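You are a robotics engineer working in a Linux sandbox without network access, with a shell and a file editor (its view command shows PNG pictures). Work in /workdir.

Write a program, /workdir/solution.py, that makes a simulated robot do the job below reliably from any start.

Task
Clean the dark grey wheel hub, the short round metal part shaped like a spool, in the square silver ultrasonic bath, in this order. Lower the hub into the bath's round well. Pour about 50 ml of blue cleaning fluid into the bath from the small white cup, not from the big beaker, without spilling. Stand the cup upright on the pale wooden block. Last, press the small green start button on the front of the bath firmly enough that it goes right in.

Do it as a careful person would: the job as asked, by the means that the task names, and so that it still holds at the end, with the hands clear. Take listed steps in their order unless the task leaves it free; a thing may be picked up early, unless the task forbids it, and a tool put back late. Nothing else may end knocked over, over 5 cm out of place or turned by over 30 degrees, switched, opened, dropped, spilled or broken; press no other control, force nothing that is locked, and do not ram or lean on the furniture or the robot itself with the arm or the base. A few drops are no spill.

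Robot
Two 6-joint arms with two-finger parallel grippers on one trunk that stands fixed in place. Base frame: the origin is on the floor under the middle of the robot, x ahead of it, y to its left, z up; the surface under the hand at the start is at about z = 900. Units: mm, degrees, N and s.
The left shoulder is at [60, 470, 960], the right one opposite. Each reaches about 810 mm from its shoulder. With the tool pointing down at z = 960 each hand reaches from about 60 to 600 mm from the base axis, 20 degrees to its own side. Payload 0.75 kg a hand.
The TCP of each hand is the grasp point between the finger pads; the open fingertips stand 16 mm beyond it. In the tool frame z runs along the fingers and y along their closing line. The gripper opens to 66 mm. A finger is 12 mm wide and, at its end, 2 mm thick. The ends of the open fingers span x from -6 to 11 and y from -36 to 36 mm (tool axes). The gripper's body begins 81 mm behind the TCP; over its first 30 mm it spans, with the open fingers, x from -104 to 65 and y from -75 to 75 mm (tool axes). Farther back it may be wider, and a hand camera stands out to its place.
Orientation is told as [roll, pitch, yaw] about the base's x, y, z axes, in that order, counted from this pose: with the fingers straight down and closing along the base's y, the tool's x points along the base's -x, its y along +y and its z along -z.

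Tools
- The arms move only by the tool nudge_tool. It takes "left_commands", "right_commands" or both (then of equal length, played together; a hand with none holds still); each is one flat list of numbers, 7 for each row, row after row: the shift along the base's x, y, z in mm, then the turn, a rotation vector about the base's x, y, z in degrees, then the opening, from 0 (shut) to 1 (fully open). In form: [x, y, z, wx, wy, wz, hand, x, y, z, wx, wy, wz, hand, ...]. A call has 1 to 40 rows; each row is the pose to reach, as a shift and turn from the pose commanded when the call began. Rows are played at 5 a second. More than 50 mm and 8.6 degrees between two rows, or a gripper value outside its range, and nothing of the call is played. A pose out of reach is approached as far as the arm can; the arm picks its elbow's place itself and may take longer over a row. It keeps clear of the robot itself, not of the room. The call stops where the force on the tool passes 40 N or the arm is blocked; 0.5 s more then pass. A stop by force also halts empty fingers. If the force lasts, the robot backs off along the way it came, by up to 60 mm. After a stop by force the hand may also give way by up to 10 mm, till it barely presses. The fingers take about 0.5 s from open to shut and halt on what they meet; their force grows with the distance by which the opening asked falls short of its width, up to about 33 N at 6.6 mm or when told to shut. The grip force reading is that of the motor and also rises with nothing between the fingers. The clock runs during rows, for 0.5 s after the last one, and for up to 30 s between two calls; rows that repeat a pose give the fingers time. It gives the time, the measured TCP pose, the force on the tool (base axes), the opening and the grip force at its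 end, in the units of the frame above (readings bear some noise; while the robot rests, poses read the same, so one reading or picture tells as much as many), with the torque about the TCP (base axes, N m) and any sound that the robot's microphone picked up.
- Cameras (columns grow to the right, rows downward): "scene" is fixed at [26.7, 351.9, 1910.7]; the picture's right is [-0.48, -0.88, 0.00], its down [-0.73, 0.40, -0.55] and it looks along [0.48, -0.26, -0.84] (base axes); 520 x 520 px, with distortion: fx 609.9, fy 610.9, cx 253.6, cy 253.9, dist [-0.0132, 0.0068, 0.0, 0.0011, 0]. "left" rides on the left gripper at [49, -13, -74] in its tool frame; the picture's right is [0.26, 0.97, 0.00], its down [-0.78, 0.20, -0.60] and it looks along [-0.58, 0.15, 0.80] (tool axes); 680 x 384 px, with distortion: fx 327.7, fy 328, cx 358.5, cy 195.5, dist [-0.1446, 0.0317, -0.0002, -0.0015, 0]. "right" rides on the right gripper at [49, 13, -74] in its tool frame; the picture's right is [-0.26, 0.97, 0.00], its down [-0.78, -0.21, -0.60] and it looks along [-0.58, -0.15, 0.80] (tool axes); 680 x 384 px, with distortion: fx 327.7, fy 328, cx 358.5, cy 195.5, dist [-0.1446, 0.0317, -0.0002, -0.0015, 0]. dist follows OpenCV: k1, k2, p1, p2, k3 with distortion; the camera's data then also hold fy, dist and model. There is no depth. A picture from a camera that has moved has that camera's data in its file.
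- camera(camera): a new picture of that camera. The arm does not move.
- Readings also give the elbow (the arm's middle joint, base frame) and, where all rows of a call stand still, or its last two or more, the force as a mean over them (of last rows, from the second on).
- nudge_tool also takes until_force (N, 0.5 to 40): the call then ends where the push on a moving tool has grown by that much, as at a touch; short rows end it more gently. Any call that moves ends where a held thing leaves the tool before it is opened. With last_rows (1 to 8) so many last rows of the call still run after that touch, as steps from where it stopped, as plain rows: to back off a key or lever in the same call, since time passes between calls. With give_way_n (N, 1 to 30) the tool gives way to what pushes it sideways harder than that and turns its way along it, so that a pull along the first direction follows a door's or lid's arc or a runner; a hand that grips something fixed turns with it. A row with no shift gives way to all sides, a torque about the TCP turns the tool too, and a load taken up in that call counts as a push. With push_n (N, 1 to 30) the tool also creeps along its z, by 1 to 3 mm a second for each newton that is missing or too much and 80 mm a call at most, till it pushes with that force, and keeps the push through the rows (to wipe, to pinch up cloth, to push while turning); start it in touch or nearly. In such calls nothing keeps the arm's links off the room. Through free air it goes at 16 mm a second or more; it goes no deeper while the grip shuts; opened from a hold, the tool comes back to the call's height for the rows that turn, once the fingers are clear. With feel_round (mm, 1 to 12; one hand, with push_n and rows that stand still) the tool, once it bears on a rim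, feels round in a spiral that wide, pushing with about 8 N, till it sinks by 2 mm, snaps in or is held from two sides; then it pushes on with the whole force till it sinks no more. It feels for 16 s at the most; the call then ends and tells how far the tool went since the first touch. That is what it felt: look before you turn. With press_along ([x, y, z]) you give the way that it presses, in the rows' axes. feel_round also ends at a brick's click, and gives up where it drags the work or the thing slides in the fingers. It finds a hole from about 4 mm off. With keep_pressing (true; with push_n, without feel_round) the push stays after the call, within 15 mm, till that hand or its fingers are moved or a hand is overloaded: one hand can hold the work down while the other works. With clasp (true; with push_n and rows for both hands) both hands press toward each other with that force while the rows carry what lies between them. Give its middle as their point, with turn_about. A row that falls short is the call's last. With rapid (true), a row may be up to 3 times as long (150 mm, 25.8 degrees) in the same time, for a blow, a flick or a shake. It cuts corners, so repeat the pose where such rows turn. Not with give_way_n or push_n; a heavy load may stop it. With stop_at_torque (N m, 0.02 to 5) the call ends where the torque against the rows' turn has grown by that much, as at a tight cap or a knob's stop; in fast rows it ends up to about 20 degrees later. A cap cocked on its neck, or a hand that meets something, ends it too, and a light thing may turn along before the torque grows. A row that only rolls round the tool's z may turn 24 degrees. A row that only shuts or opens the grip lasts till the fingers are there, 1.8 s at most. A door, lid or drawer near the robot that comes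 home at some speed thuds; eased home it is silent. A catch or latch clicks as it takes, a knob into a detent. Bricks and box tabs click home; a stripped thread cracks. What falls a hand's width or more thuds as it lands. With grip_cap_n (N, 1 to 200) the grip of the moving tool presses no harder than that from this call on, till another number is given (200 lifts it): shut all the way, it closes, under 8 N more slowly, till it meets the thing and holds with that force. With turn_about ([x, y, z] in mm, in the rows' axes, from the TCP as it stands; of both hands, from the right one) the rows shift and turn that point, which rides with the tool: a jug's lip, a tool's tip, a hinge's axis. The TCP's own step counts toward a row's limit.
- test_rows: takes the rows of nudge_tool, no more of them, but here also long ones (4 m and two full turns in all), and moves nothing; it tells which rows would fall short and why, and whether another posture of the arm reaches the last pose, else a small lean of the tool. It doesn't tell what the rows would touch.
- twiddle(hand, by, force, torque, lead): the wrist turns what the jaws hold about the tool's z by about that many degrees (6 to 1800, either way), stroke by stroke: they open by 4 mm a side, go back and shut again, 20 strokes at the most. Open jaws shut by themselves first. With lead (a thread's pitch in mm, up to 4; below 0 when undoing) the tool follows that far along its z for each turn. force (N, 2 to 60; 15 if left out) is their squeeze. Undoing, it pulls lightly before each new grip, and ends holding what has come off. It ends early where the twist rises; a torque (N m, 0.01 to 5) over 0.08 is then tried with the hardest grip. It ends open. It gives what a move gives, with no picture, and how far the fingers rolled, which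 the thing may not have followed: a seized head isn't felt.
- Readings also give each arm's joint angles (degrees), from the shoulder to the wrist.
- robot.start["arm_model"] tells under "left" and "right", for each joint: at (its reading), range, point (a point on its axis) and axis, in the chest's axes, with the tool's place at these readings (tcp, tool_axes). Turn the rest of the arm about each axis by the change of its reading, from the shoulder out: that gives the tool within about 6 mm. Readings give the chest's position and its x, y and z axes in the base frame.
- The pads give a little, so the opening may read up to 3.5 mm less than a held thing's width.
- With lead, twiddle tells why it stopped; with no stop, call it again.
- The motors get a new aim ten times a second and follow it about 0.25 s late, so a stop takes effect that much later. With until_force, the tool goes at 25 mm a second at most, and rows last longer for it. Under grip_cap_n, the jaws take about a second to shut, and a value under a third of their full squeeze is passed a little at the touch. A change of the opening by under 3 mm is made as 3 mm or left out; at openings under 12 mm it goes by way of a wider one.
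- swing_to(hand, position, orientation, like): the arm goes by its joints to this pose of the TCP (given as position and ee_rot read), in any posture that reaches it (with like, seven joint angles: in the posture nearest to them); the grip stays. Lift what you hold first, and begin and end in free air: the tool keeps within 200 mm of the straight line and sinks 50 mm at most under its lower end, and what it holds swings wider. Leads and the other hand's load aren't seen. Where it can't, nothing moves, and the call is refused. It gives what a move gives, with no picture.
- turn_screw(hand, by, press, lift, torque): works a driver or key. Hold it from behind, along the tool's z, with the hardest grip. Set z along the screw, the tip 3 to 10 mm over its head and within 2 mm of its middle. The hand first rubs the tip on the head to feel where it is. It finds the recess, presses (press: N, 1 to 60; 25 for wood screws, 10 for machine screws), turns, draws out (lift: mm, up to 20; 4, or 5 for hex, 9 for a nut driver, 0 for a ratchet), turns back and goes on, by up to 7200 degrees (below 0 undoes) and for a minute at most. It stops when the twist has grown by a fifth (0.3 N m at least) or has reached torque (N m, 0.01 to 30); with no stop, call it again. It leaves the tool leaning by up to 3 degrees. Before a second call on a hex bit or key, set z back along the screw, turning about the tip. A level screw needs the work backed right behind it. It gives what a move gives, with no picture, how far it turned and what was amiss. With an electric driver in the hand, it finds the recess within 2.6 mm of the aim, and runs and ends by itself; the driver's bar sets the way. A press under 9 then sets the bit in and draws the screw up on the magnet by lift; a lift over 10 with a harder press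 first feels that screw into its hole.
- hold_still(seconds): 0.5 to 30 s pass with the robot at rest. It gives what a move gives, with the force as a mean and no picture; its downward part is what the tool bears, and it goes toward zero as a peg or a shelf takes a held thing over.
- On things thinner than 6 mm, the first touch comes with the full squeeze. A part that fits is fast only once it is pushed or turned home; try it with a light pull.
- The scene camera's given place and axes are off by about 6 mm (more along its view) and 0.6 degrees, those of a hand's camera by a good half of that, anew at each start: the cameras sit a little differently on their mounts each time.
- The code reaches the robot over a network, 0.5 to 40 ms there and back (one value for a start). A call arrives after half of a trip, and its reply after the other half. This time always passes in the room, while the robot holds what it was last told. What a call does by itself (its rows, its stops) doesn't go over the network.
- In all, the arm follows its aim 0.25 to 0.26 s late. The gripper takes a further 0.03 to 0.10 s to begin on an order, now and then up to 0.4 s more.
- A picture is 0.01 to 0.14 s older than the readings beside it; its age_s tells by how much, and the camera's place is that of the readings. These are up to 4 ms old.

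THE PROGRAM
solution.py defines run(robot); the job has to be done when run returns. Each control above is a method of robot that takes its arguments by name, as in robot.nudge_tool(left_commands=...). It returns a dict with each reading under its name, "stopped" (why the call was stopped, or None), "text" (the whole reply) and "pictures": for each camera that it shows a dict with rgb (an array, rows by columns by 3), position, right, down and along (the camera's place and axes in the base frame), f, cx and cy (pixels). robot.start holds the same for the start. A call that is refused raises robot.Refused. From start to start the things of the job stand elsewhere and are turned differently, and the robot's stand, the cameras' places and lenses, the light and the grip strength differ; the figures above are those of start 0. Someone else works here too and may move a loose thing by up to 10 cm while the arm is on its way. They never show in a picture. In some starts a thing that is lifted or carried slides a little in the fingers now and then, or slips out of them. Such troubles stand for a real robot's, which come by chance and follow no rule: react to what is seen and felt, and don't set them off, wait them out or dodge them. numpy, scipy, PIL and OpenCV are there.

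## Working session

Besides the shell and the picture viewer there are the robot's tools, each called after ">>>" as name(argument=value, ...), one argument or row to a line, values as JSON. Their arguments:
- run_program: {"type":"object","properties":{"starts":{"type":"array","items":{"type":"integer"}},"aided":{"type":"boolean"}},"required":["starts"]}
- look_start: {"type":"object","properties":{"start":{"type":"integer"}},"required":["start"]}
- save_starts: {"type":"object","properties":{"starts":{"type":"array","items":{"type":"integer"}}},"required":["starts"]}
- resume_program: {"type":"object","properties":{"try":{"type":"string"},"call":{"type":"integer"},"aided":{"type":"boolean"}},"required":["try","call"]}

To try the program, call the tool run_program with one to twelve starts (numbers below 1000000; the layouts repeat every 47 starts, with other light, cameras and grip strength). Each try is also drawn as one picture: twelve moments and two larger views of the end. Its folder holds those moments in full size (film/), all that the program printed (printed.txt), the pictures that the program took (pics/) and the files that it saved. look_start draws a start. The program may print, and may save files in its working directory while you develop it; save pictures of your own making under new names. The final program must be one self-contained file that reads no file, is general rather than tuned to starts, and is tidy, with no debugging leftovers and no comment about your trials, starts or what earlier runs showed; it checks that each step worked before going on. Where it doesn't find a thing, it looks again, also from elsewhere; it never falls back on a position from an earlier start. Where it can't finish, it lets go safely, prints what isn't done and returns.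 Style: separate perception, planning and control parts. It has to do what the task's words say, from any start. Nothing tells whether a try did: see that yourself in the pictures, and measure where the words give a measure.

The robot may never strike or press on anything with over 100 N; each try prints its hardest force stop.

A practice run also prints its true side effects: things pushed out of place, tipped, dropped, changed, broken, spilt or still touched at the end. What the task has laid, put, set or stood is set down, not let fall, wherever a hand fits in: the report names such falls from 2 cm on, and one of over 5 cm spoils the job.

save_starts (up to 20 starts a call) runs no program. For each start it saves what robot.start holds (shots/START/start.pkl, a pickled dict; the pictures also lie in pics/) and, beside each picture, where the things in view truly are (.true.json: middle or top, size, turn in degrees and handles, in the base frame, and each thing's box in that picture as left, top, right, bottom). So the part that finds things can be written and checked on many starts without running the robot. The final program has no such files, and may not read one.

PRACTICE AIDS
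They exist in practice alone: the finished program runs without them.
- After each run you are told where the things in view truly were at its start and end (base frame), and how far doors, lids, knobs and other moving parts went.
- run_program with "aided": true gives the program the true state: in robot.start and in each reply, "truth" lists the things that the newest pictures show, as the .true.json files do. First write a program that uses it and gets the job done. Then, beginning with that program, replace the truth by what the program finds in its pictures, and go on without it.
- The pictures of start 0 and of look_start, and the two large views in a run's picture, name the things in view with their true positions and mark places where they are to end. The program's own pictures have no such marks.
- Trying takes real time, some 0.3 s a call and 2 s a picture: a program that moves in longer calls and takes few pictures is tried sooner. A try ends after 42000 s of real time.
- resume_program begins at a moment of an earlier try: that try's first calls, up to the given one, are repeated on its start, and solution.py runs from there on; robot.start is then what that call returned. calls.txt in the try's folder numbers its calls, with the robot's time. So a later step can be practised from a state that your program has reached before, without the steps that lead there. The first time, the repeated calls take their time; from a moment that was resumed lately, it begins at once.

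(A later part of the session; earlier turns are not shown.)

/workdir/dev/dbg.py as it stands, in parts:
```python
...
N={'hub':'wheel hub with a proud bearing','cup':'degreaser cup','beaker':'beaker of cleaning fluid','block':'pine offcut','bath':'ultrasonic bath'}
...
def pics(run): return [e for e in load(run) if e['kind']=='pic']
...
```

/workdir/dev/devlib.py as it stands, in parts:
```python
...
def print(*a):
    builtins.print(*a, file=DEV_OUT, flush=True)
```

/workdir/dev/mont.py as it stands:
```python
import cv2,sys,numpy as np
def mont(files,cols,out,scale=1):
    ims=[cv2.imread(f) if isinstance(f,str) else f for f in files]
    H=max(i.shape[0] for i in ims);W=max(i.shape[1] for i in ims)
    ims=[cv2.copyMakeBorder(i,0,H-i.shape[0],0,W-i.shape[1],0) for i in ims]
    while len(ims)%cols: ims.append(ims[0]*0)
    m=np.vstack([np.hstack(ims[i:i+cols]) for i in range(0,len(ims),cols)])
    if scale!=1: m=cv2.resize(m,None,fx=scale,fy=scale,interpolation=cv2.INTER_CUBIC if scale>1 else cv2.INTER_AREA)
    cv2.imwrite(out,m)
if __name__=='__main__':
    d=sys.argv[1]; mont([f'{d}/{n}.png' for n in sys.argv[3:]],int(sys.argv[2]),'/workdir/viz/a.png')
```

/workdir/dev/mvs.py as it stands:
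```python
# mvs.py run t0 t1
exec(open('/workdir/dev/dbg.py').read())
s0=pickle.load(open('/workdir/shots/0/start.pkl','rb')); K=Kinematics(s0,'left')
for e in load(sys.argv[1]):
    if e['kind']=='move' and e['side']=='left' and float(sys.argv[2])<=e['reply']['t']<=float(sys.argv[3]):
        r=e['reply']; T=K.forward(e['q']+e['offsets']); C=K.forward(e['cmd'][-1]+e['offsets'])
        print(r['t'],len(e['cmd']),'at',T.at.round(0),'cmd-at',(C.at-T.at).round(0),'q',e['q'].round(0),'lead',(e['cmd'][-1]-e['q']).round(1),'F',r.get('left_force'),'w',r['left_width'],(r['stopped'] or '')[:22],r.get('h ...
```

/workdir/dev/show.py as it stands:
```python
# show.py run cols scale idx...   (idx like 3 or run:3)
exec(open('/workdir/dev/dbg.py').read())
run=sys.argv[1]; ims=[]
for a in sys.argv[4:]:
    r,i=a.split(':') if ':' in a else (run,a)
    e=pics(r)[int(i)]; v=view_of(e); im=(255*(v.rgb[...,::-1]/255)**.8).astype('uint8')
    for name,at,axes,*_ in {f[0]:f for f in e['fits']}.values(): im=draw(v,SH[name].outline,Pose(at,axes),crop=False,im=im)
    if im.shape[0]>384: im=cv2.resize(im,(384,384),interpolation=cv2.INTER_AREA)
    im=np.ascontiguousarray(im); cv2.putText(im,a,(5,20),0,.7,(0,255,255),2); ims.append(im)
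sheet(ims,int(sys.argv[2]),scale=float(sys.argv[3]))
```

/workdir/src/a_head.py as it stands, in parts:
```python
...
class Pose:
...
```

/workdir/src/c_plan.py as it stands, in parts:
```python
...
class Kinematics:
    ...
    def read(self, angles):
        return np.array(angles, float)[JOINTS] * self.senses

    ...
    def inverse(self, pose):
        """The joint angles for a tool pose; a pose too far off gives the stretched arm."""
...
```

View /workdir/viz/a.png

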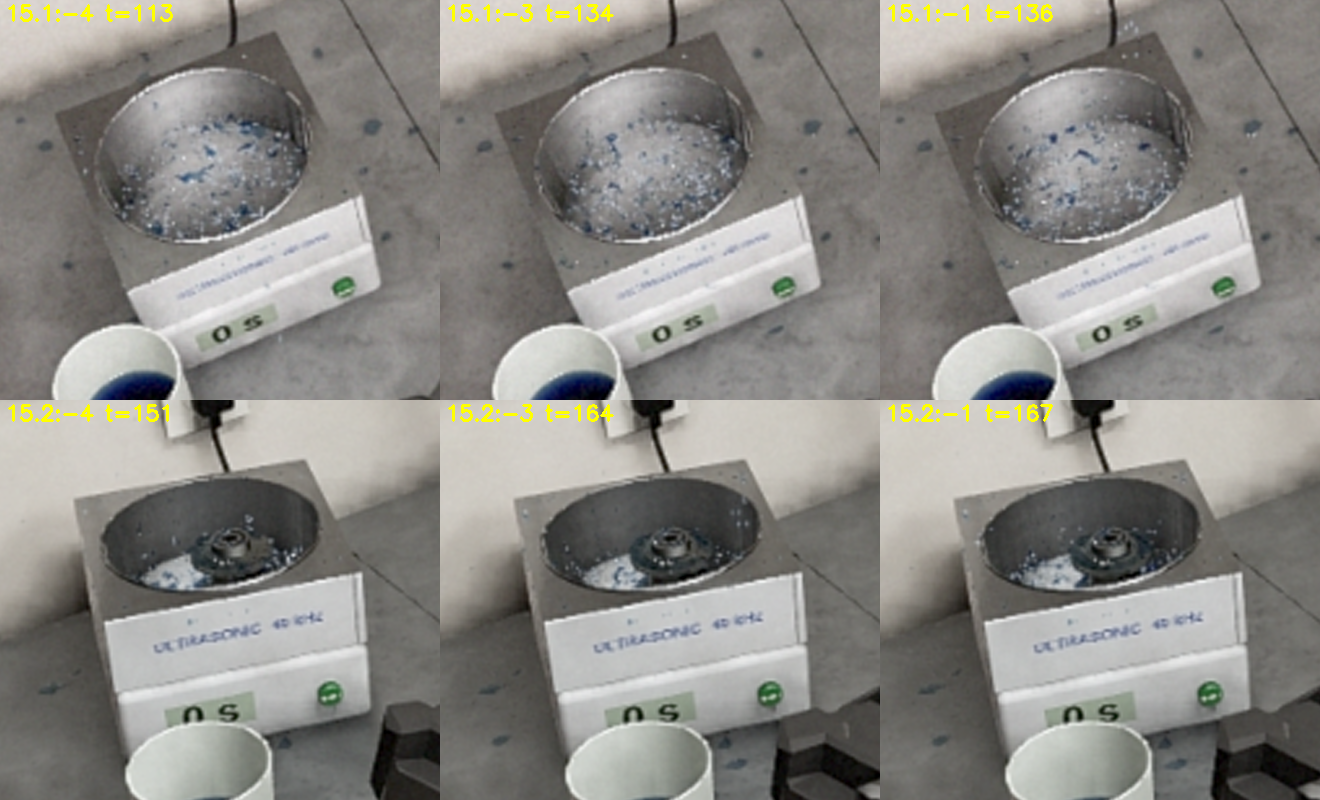

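```bash
cd /workdir && python3 - <<'E'
exec(open('/workdir/dev/dbg.py').read())
for run in ('7.0','11.1','11.2','15.1','15.2'):
    print(run)
    for k,e in enumerate(pics(run)):
        F=[f for f in e['fits'] if f[0]=='cup' and f[5] in('held','fluid')]
        if not F: continue
        t=[t for t in e['truth'] if t['name']==N['cup']]; T=Pose(*e['tool'])
        f=F[-1]; G=T.inverse()@Pose(f[1],f[2])
        print('  p%d t%.0f true tilt %s est %.1f sup %.2f  cup in tool %s axis %s q %s'%(k,e['t'],t and t[0].get('tilt'),Pose(f[1],f[2]).lean,F[0][3],G.at.round(1),G.axes[:,2].round(3),e['q'].round(0)))
E
grep "fluid (" runs/007_start0/printed.txt | tail -16 | cut -c1-60 | tr '\n' ' '
```

```text
7.0
  p17 t101 true tilt 0 est 1.0 sup 0.98  cup in tool [-12.7  -0.3  22.8] axis [ 0.719  0.005 -0.695] q [ -34.   26.   93.  -48.   26. -118.]
  p18 t103 true tilt 1 est 0.9 sup 0.81  cup in tool [-12.8   0.9  23.5] axis [ 0.712 -0.01  -0.703] q [ -34.   24.   90.  -40.   31. -127.]
  p19 t103 true tilt 1 est 1.8 sup 0.00  cup in tool [-12.4   1.5  22.8] axis [ 0.72  -0.021 -0.694] q [ -34.   24.   90.  -40.   31. -127.]
  p20 t116 true tilt 3 est 0.3 sup 0.00  cup in tool [-12.4   1.5  22.8] axis [ 0.72  -0.021 -0.694] q [  -8.   44.   28.  -20.   66. -154.]
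  p22 t120 true tilt 22 est 21.3 sup 0.00  cup in tool [-12.4   1.5  22.8] axis [ 0.72  -0.021 -0.694] q [  -9.   43.   35.  -15.   56. -133.]
  p23 t127 true tilt 41 est 40.5 sup 0.00  cup in tool [-12.4   1.5  22.8] axis [ 0.72  -0.021 -0.694] q [ -10.   39.   46.  -16.   39. -112.]
  p24 t130 true tilt 46 est 44.9 sup 0.00  cup in tool [-12.4   1.5  22.8] axis [ 0.72  -0.021 -0.694] q [ -10.   37.   48.  -17.   36. -107.]
  p25 t133 true tilt 48 est 47.8 sup 0.00  cup in tool [-12.4   1.5  22.8] axis [ 0.72  -0.021 -0.694] q [ -10.   36.   50.  -20.   33. -102.]
  p26 t136 true tilt 51 est 50.8 sup 0.00  cup in tool [-12.4   1.5  22.8] axis [ 0.72  -0.021 -0.694] q [-10.  36.  51. -21.  31. -97.]
  p27 t139 true tilt 54 est 53.8 sup 0.00  cup in tool [-12.4   1.5  22.8] axis [ 0.72  -0.021 -0.694] q [-10.  36.  53. -25.  28. -91.]
  p28 t142 true tilt 58 est 56.9 sup 0.00  cup in tool [-12.4   1.5  22.8] axis [ 0.72  -0.021 -0.694] q [ -9.  35.  54. -29.  26. -85.]
  p29 t146 true tilt 60 est 59.6 sup 0.00  cup in tool [-12.4   1.5  22.8] axis [ 0.72  -0.021 -0.694] q [ -9.  35.  54. -32.  25. -79.]
  p31 t149 true tilt 60 est 59.6 sup 0.00  cup in tool [-12.4   1.5  22.8] axis [ 0.72  -0.021 -0.694] q [ -9.  35.  54. -32.  25. -79.]
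  p32 t157 true tilt 4 est 1.1 sup 0.00  cup in tool [-12.4   1.5  22.8] axis [ 0.72  -0.021 -0.694] q [  -8.   42.   33.  -22.   63. -152.]
  p33 t172 true tilt 4 est 0.6 sup 0.00  cup in tool [-12.4   1.5  22.8] axis [ 0.72  -0.021 -0.694] q [ -53.   16.   91.  -37.   36. -129.]
11.1
  p17 t85 true tilt 0 est 0.9 sup 1.00  cup in tool [-13.   -0.1  24.4] axis [ 0.702  0.006 -0.712] q [-59.   7. 121.  66.  31.  87.]
  p18 t87 true tilt 0 est 0.8 sup 0.85  cup in tool [-13.5   0.2  24. ] axis [ 0.716 -0.001 -0.698] q [-59.   4. 118.  57.  35.  98.]
  p19 t87 true tilt 0 est 0.3 sup 0.92  cup in tool [-13.2   0.4  24.4] axis [ 0.703 -0.004 -0.712] q [-59.   4. 118.  57.  35.  98.]
  p20 t87 true tilt 0 est 0.3 sup 0.92  cup in tool [-13.2   0.4  24.4] axis [ 0.703 -0.004 -0.712] q [-59.   4. 118.  57.  35.  98.]
  p21 t96 true tilt 0 est 0.7 sup 0.91  cup in tool [-13.6   0.3  23.9] axis [ 0.718 -0.002 -0.696] q [-32.  16.  71.  27.  55. 143.]
  p22 t106 true tilt 32 est 32.7 sup 0.70  cup in tool [-13.6   0.3  23.8] axis [ 0.719 -0.002 -0.695] q [-26.  21.  67.   4.  47. 129.]
  p23 t108 true tilt 64 est 63.6 sup 0.60  cup in tool [-13.6  -0.1  23.7] axis [ 0.719  0.004 -0.695] q [-26.  21.  65.   5.  49.  78.]
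11.2
  p17 t92 true tilt 0 est 0.9 sup 0.98  cup in tool [-10.5  -0.8  21.6] axis [ 0.703  0.046 -0.71 ] q [-53.  36.  74.  34.  31. 132.]
  p18 t94 true tilt 2 est 1.7 sup 0.70  cup in tool [-11.1   0.7  22. ] axis [ 0.709  0.016 -0.705] q [-53.  35.  72.  30.  36. 137.]
  p19 t94 true tilt 2 est 1.4 sup 0.70  cup in tool [-10.3  -0.5  21.9] axis [ 0.698  0.042 -0.714] q [-53.  35.  72.  30.  36. 137.]
  p20 t94 true tilt 2 est 1.4 sup 0.70  cup in tool [-10.3  -0.5  21.9] axis [ 0.699  0.042 -0.714] q [-53.  35.  72.  30.  36. 137.]
  p21 t107 true tilt 1 est 0.6 sup 0.89  cup in tool [-10.7  -1.2  21. ] axis [ 0.716  0.05  -0.697] q [-35.  30.  49.  24.  61. 144.]
  p22 t113 true tilt 34 est 34.5 sup 0.48  cup in tool [-10.9  -0.2  21.5] axis [ 0.712  0.044 -0.701] q [-24.  41.  35. -15.  62. 151.]
  p23 t116 true tilt 68 est 67.8 sup 0.14  cup in tool [-11.1  -4.4  16.8] axis [ 0.746  0.11  -0.657] q [-24.  41.  35. -16.  62.  96.]
  p25 t122 true tilt 35 est 34.5 sup 0.50  cup in tool [-10.8  -0.5  21.6] axis [ 0.71   0.049 -0.702] q [-24.  41.  35. -16.  61. 151.]
  p26 t128 true tilt 2 est 3.0 sup 0.92  cup in tool [-10.1  -2.2  20.9] axis [ 0.711  0.068 -0.699] q [-35.  32.  50.  23.  61. 144.]
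  p27 t144 true tilt 2 est 1.5 sup 0.95  cup in tool [-10.6  -0.6  21.6] axis [ 0.703  0.043 -0.71 ] q [-75.  26.  78.  31.  38. 132.]
15.1
  p10 t59 true tilt 0 est 0.8 sup 1.00  cup in tool [-12.9  -0.2  24.6] axis [ 0.697  0.008 -0.717] q [-64.  12. 113.  60.  48.  78.]
  p11 t61 true tilt 0 est 1.0 sup 0.88  cup in tool [-12.9  -0.3  24.6] axis [ 0.697  0.009 -0.717] q [-63.  10. 110.  56.  51.  85.]
  p12 t61 true tilt 0 est 0.4 sup 0.88  cup in tool [-13.1   0.3  24.5] axis [ 0.699 -0.002 -0.715] q [-63.  10. 110.  56.  51.  85.]
  p13 t61 true tilt 0 est 0.3 sup 0.88  cup in tool [-13.1   0.3  24.5] axis [ 0.7   -0.003 -0.714] q [-63.  10. 110.  56.  51.  85.]
  p14 t70 true tilt 1 est 0.4 sup 0.97  cup in tool [-14.6   0.1  23.1] axis [ 0.713  0.008 -0.701] q [-33.  13.  80.  30.  50. 137.]
  p15 t77 true tilt 31 est 31.2 sup 0.87  cup in tool [-14.4  -0.3  23.2] axis [ 0.71   0.018 -0.704] q [-28.  21.  69.   7.  51. 124.]
  p16 t80 true tilt 62 est 61.4 sup 0.63  cup in tool [-14.4  -0.4  23.2] axis [ 0.711  0.019 -0.703] q [-28.  21.  68.   8.  54.  69.]
  p18 t88 true tilt 29 est 28.8 sup 0.97  cup in tool [-14.5  -0.2  23.2] axis [ 0.711  0.014 -0.703] q [-28.  21.  67.   7.  54. 126.]
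  p19 t94 true tilt 2 est 1.6 sup 0.97  cup in tool [-14.4   1.   23.7] axis [ 0.706 -0.01  -0.708] q [-33.  13.  81.  28.  50. 140.]
  p20 t113 true tilt 0 est 9.7 sup 0.47  cup in tool [-15.   -0.7  18.5] axis [ 0.768  0.015 -0.64 ] q [-60.  55.  30.  23.  59. 150.]
15.2
  p17 t97 true tilt 0 est 2.2 sup 0.76  cup in tool [-15.6   2.5  23.7] axis [ 0.713 -0.042 -0.7  ] q [-53.  36.  73.  36.  33. 132.]
  p18 t99 true tilt 1 est 1.6 sup 0.94  cup in tool [-14.9  -0.2  23. ] axis [ 0.717  0.012 -0.697] q [-53.  36.  70.  32.  37. 137.]
  p19 t99 true tilt 1 est 0.9 sup 0.93  cup in tool [-15.1   0.6  23.5] axis [ 0.714  0.002 -0.7  ] q [-53.  36.  70.  32.  37. 137.]
  p20 t99 true tilt 1 est 0.9 sup 0.90  cup in tool [-15.1   0.6  23.5] axis [ 0.714  0.002 -0.7  ] q [-53.  36.  70.  32.  37. 137.]
  p21 t112 true tilt 0 est 1.0 sup 0.84  cup in tool [-15.4   1.3  23.3] axis [ 0.72  -0.017 -0.694] q [-33.  31.  48.  23.  61. 150.]
  p22 t119 true tilt 34 est 34.0 sup 0.58  cup in tool [-15.    1.3  23.9] axis [ 0.71  -0.007 -0.705] q [-25.  37.  44. -10.  50. 149.]
  p23 t122 true tilt 66 est 65.5 sup 0.09  cup in tool [-14.    0.1  23.4] axis [ 0.708  0.008 -0.706] q [-25.  37.  44. -10.  50. 100.]
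  p25 t129 true tilt 34 est 32.7 sup 0.54  cup in tool [-14.7  -0.2  23.1] axis [ 0.715  0.011 -0.699] q [-25.  37.  45. -10.  50. 150.]
  p26 t135 true tilt 1 est 2.1 sup 0.83  cup in tool [-14.7  -0.7  23.1] axis [ 0.714  0.023 -0.7  ] q [-33.  33.  47.  23.  62. 150.]
  p27 t151 true tilt 2 est 1.7 sup 0.87  cup in tool [-14.9   0.6  23.6] axis [ 0.703 -0.002 -0.711] q [-75.  25.  77.  29.  40. 138.]
  fluid (86.5, 5.0, 0.007)   fluid (89.9, 1.0, 0.004)   fluid (90.9, 3.1, 0.007, 182.9) 57.6   fluid (96.1, 7.8, 0.006, 174.2) 57.6   fluid (96.0, 20.3, 0.009, 150.6) 57.6   fluid (93.9, 37.1, 0.006, 114.4) 57.6   fluid (91.2, 42.2, 0.009, 101.1) 57.6   fluid (82.5, 45.3, 0.017, 92.1) 57.6   fluid (72.3, 48.8, 0.016, 81.3) 57.6   fluid (60.4, 51.9, 0.019, 70.9) 57.6   fluid (50.5, 55.5, 0.014, 59.2) 57.6   fluid (41.8, 57.7, 0.011, 52.4) 57.6   fluid (37.8, 57.5, 0.01, 53.1) 57.6   fluid (50.4, 8.8, 0.034, 172.3) 57.6   fluid (44.4, 4.8, 0.006, 179.8) 57.6   fluid (42.0, 3.3, 0.003) 
```

```bash
cd /workdir && grep "offsets\| p[1-7] " runs/014_start0/out.txt | cut -c1-130 | head -14; python3 dev/show.py 14.0 2 0.95 3 4 15.1:20 15.1:23; python3 dev/mvs.py 15.1 104 134 | cut -c1-190
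```

```text
 p1 left bath first at [735.2 275.8 896.3] lean 1.3 sup 0.17 view 0.98 true [727.0, 265.0, 970.0] err [ 8. 11. -4.]
 p1 left bath  at [716.7 259.3 887.3] lean 2.3 sup 0.94 view 0.89 true [727.0, 265.0, 970.0] err [-10.  -6. -13.]
   offsets [-0.  -0.1 -0.2  0.8 -1.7  0.5] now [733.5 260.3 900.6] 0.1
 p2 left bath  at [739.1 265.4 900.3] lean 1.7 sup 0.66 view 0.68 true [727.0, 265.0, 970.0] err [12.  0.  0.]
   offsets [ 0.  -0.3 -0.4  1.7 -0.4  0.3] now [732.9 270.2 898.3] 0.5
 p3 left bath  at [732.6 274.3 901.7] lean 0.8 sup 0.77 view 0.66 true [727.0, 265.0, 970.0] err [6. 9. 2.]
   offsets [ 0.  -0.2 -0.3  1.5 -0.8  0.2] now [733.8 272.9 901.2] 0.5
 p4 left block first at [339.6  -9.2 902.5] lean 0.4 sup 0.14 view 0.81 true [335.0, -29.0, 917.0] err [ 5. 20.  3.]
 p4 left block  at [346.9 -29.3 894.4] lean 8.4 sup 0.85 view 0.88 true [335.0, -29.0, 917.0] err [12. -0. -6.]
   offsets [ 0.  -0.8 -1.4  5.4  5.  -2.1] now [332.5  -6.3 888.8] 3.8
 p5 left cup first at [499.5  93.2 890.1] lean 2.8 sup 0.23 view 1.00 true [503.0, 85.0, 935.0] err [ -4.   8. -10.]
 p5 left cup  at [499.5  93.2 890.1] lean 2.8 sup 0.23 view 1.00 true [503.0, 85.0, 935.0] err [ -4.   8. -10.]
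 p6 left cup  at [492.5  95.3 899.2] lean 3.5 sup 0.63 view 0.96 true [503.0, 85.0, 935.0] err [-11.  10.  -1.]
   offsets [-0.  -0.8 -1.4  5.9  4.  -0.4] now [499.8  97.3 900.5] 1.3
105.6 27 at [ 467. -106. 1006.] cmd-at [  6.  -6. -11.] q [-60.  52.  29.  23.  57. 149.] lead [ 0.2  4.6 -6.7 -0.5  1.9  1.6] F [-17.4, 30.0, -6.1] w 57.5  
106.7 3 at [ 465. -108.  998.] cmd-at [  8.  -4. -13.] q [-60.  53.  29.  23.  57. 150.] lead [  0.5   7.  -11.7  -1.3   4.9   3.1] F [-3.1, 5.8, 1.9] w 57.5  
107.9 3 at [465. -99. 961.] cmd-at [  8.  -6. -12.] q [-59.  55.  30.  22.  59. 151.] lead [  0.3   7.7 -13.1  -1.2   5.4   3. ] F [-19.2, 31.9, -7.2] w 57.5  
109.2 4 at [466. -99. 961.] cmd-at [  5.  -6. -21.] q [-60.  55.  30.  23.  59. 150.] lead [  0.1   8.4 -13.3  -1.2   6.2   3. ] F [-9.5, 17.0, 0.9] w 57.5  
110.5 4 at [466. -98. 958.] cmd-at [  1.  -6. -29.] q [-59.  55.  31.  23.  59. 150.] lead [ -0.    9.1 -13.7  -2.1   7.    4. ] F [6.0, -7.8, 9.2] w 57.5  
111.9 4 at [464. -97. 957.] cmd-at [  1.  -6. -33.] q [-59.  55.  30.  22.  60. 151.] lead [ -0.    8.9 -12.4  -1.7   6.1   3.7] F [6.8, -9.0, 12.1] w 57.5  
113.2 4 at [466. -99. 956.] cmd-at [  2.  -7. -29.] q [-60.  55.  30.  23.  59. 150.] lead [ -0.    8.9 -13.   -1.7   6.2   3.6] F [13.7, -21.7, 15.1] w 57.5  
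114.8 4 at [466. -99. 955.] cmd-at [  1.  -6. -29.] q [-59.  55.  31.  22.  59. 151.] lead [  0.    9.  -13.4  -2.    6.8   3.9] F [3.4, -4.7, 8.6] w 57.0  
115.9 3 at [465. -99. 954.] cmd-at [ -0.  -7. -28.] q [-59.  55.  31.  22.  59. 150.] lead [ -0.3   9.1 -13.7  -1.6   7.    3.4] F [18.3, -29.1, 13.2] w 57.0  
117.0 3 at [464. -98. 954.] cmd-at [ -1.  -9. -29.] q [-59.  55.  31.  22.  59. 151.] lead [ -0.4   9.1 -13.5  -1.7   6.5   3.2] F [-7.6, 18.8, 1.8] w 56.7  
118.2 3 at [463. -99. 954.] cmd-at [  2. -10. -26.] q [-60.  55.  30.  23.  60. 150.] lead [ -0.1   8.7 -12.8  -1.6   5.    3.2] F [-12.9, 23.4, 2.8] w 57.0  
119.3 3 at [ 464. -103.  953.] cmd-at [  5.  -7. -24.] q [-60.  56.  30.  22.  58. 151.] lead [  0.3   8.5 -12.8  -1.9   5.4   3.1] F [-17.5, 29.7, 0.7] w 56.7  
120.4 3 at [ 464. -102.  953.] cmd-at [  7.  -3. -25.] q [-60.  56.  30.  22.  59. 150.] lead [  0.4   8.5 -12.8  -1.4   6.1   3.3] F [-14.7, 25.6, -0.7] w 56.7  
121.5 3 at [ 464. -102.  952.] cmd-at [  7.  -2. -25.] q [-60.  56.  30.  22.  59. 150.] lead [  0.5   8.5 -12.9  -1.8   6.3   3.7] F [9.5, -20.9, 11.2] w 56.7  
123.2 3 at [ 468. -102.  951.] cmd-at [  9.  -6. -17.] q [-59.  56.  31.  23.  57. 150.] lead [  0.4   8.4 -13.5  -1.4   5.3   2.9] F [-18.0, 29.3, -1.9] w 56.2  
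124.3 3 at [ 471. -106.  952.] cmd-at [  5.  -8. -16.] q [-59.  56.  31.  23.  55. 149.] lead [  0.    8.2 -13.5  -1.4   5.7   3. ] F [-4.0, 5.9, 1.2] w 55.9  
125.3 2 at [ 471. -108.  956.] cmd-at [ 6. -8. -2.] q [-59.  56.  30.  23.  55. 149.] lead [  0.1   6.8 -12.8  -1.4   5.    3. ] F [-5.7, 10.8, -2.9] w 55.9  
126.3 2 at [ 472. -108.  959.] cmd-at [ 6. -8. -6.] q [-59.  56.  30.  24.  55. 148.] lead [  0.1   6.7 -11.8  -1.5   4.5   2.9] F [-3.9, 6.5, -0.6] w 55.9  
127.2 2 at [ 472. -109.  959.] cmd-at [ 6. -8. -9.] q [-59.  56.  30.  24.  55. 148.] lead [  0.1   6.6 -11.1  -1.3   3.9   2.7] F [-4.8, 7.9, 1.4] w 55.9  
128.1 2 at [ 473. -109.  960.] cmd-at [  6.  -7. -13.] q [-59.  56.  30.  24.  55. 148.] lead [  0.1   6.5 -10.3  -1.2   3.7   2.5] F [-0.2, 0.2, 3.6] w 55.9  
130.5 6 at [ 473. -109.  961.] cmd-at [  5.  -8. -14.] q [-59.  56.  30.  24.  55. 148.] lead [  0.1   6.5 -10.1  -1.3   3.4   2.6] F [-14.3, 25.2, -6.8] w 65.9  
132.0 9 at [ 466. -106.  962.] cmd-at [-19.   8.  42.] q [-60.  54.  32.  24.  55. 147.] lead [-1.4 -6.7  4.8  0.9  1.8 -0.7] F [-19.5, 31.6, -4.6] w 65.9 stopped in row 5 (left 
133.9 7 at [465. -95. 948.] cmd-at [ -0.   8. -32.] q [-59.  62.  16.  20.  70. 154.] lead [ 0.4  1.6  1.6 -0.3  0.9  1.4] F [-3.0, 2.3, 12.4] w 65.9  
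```

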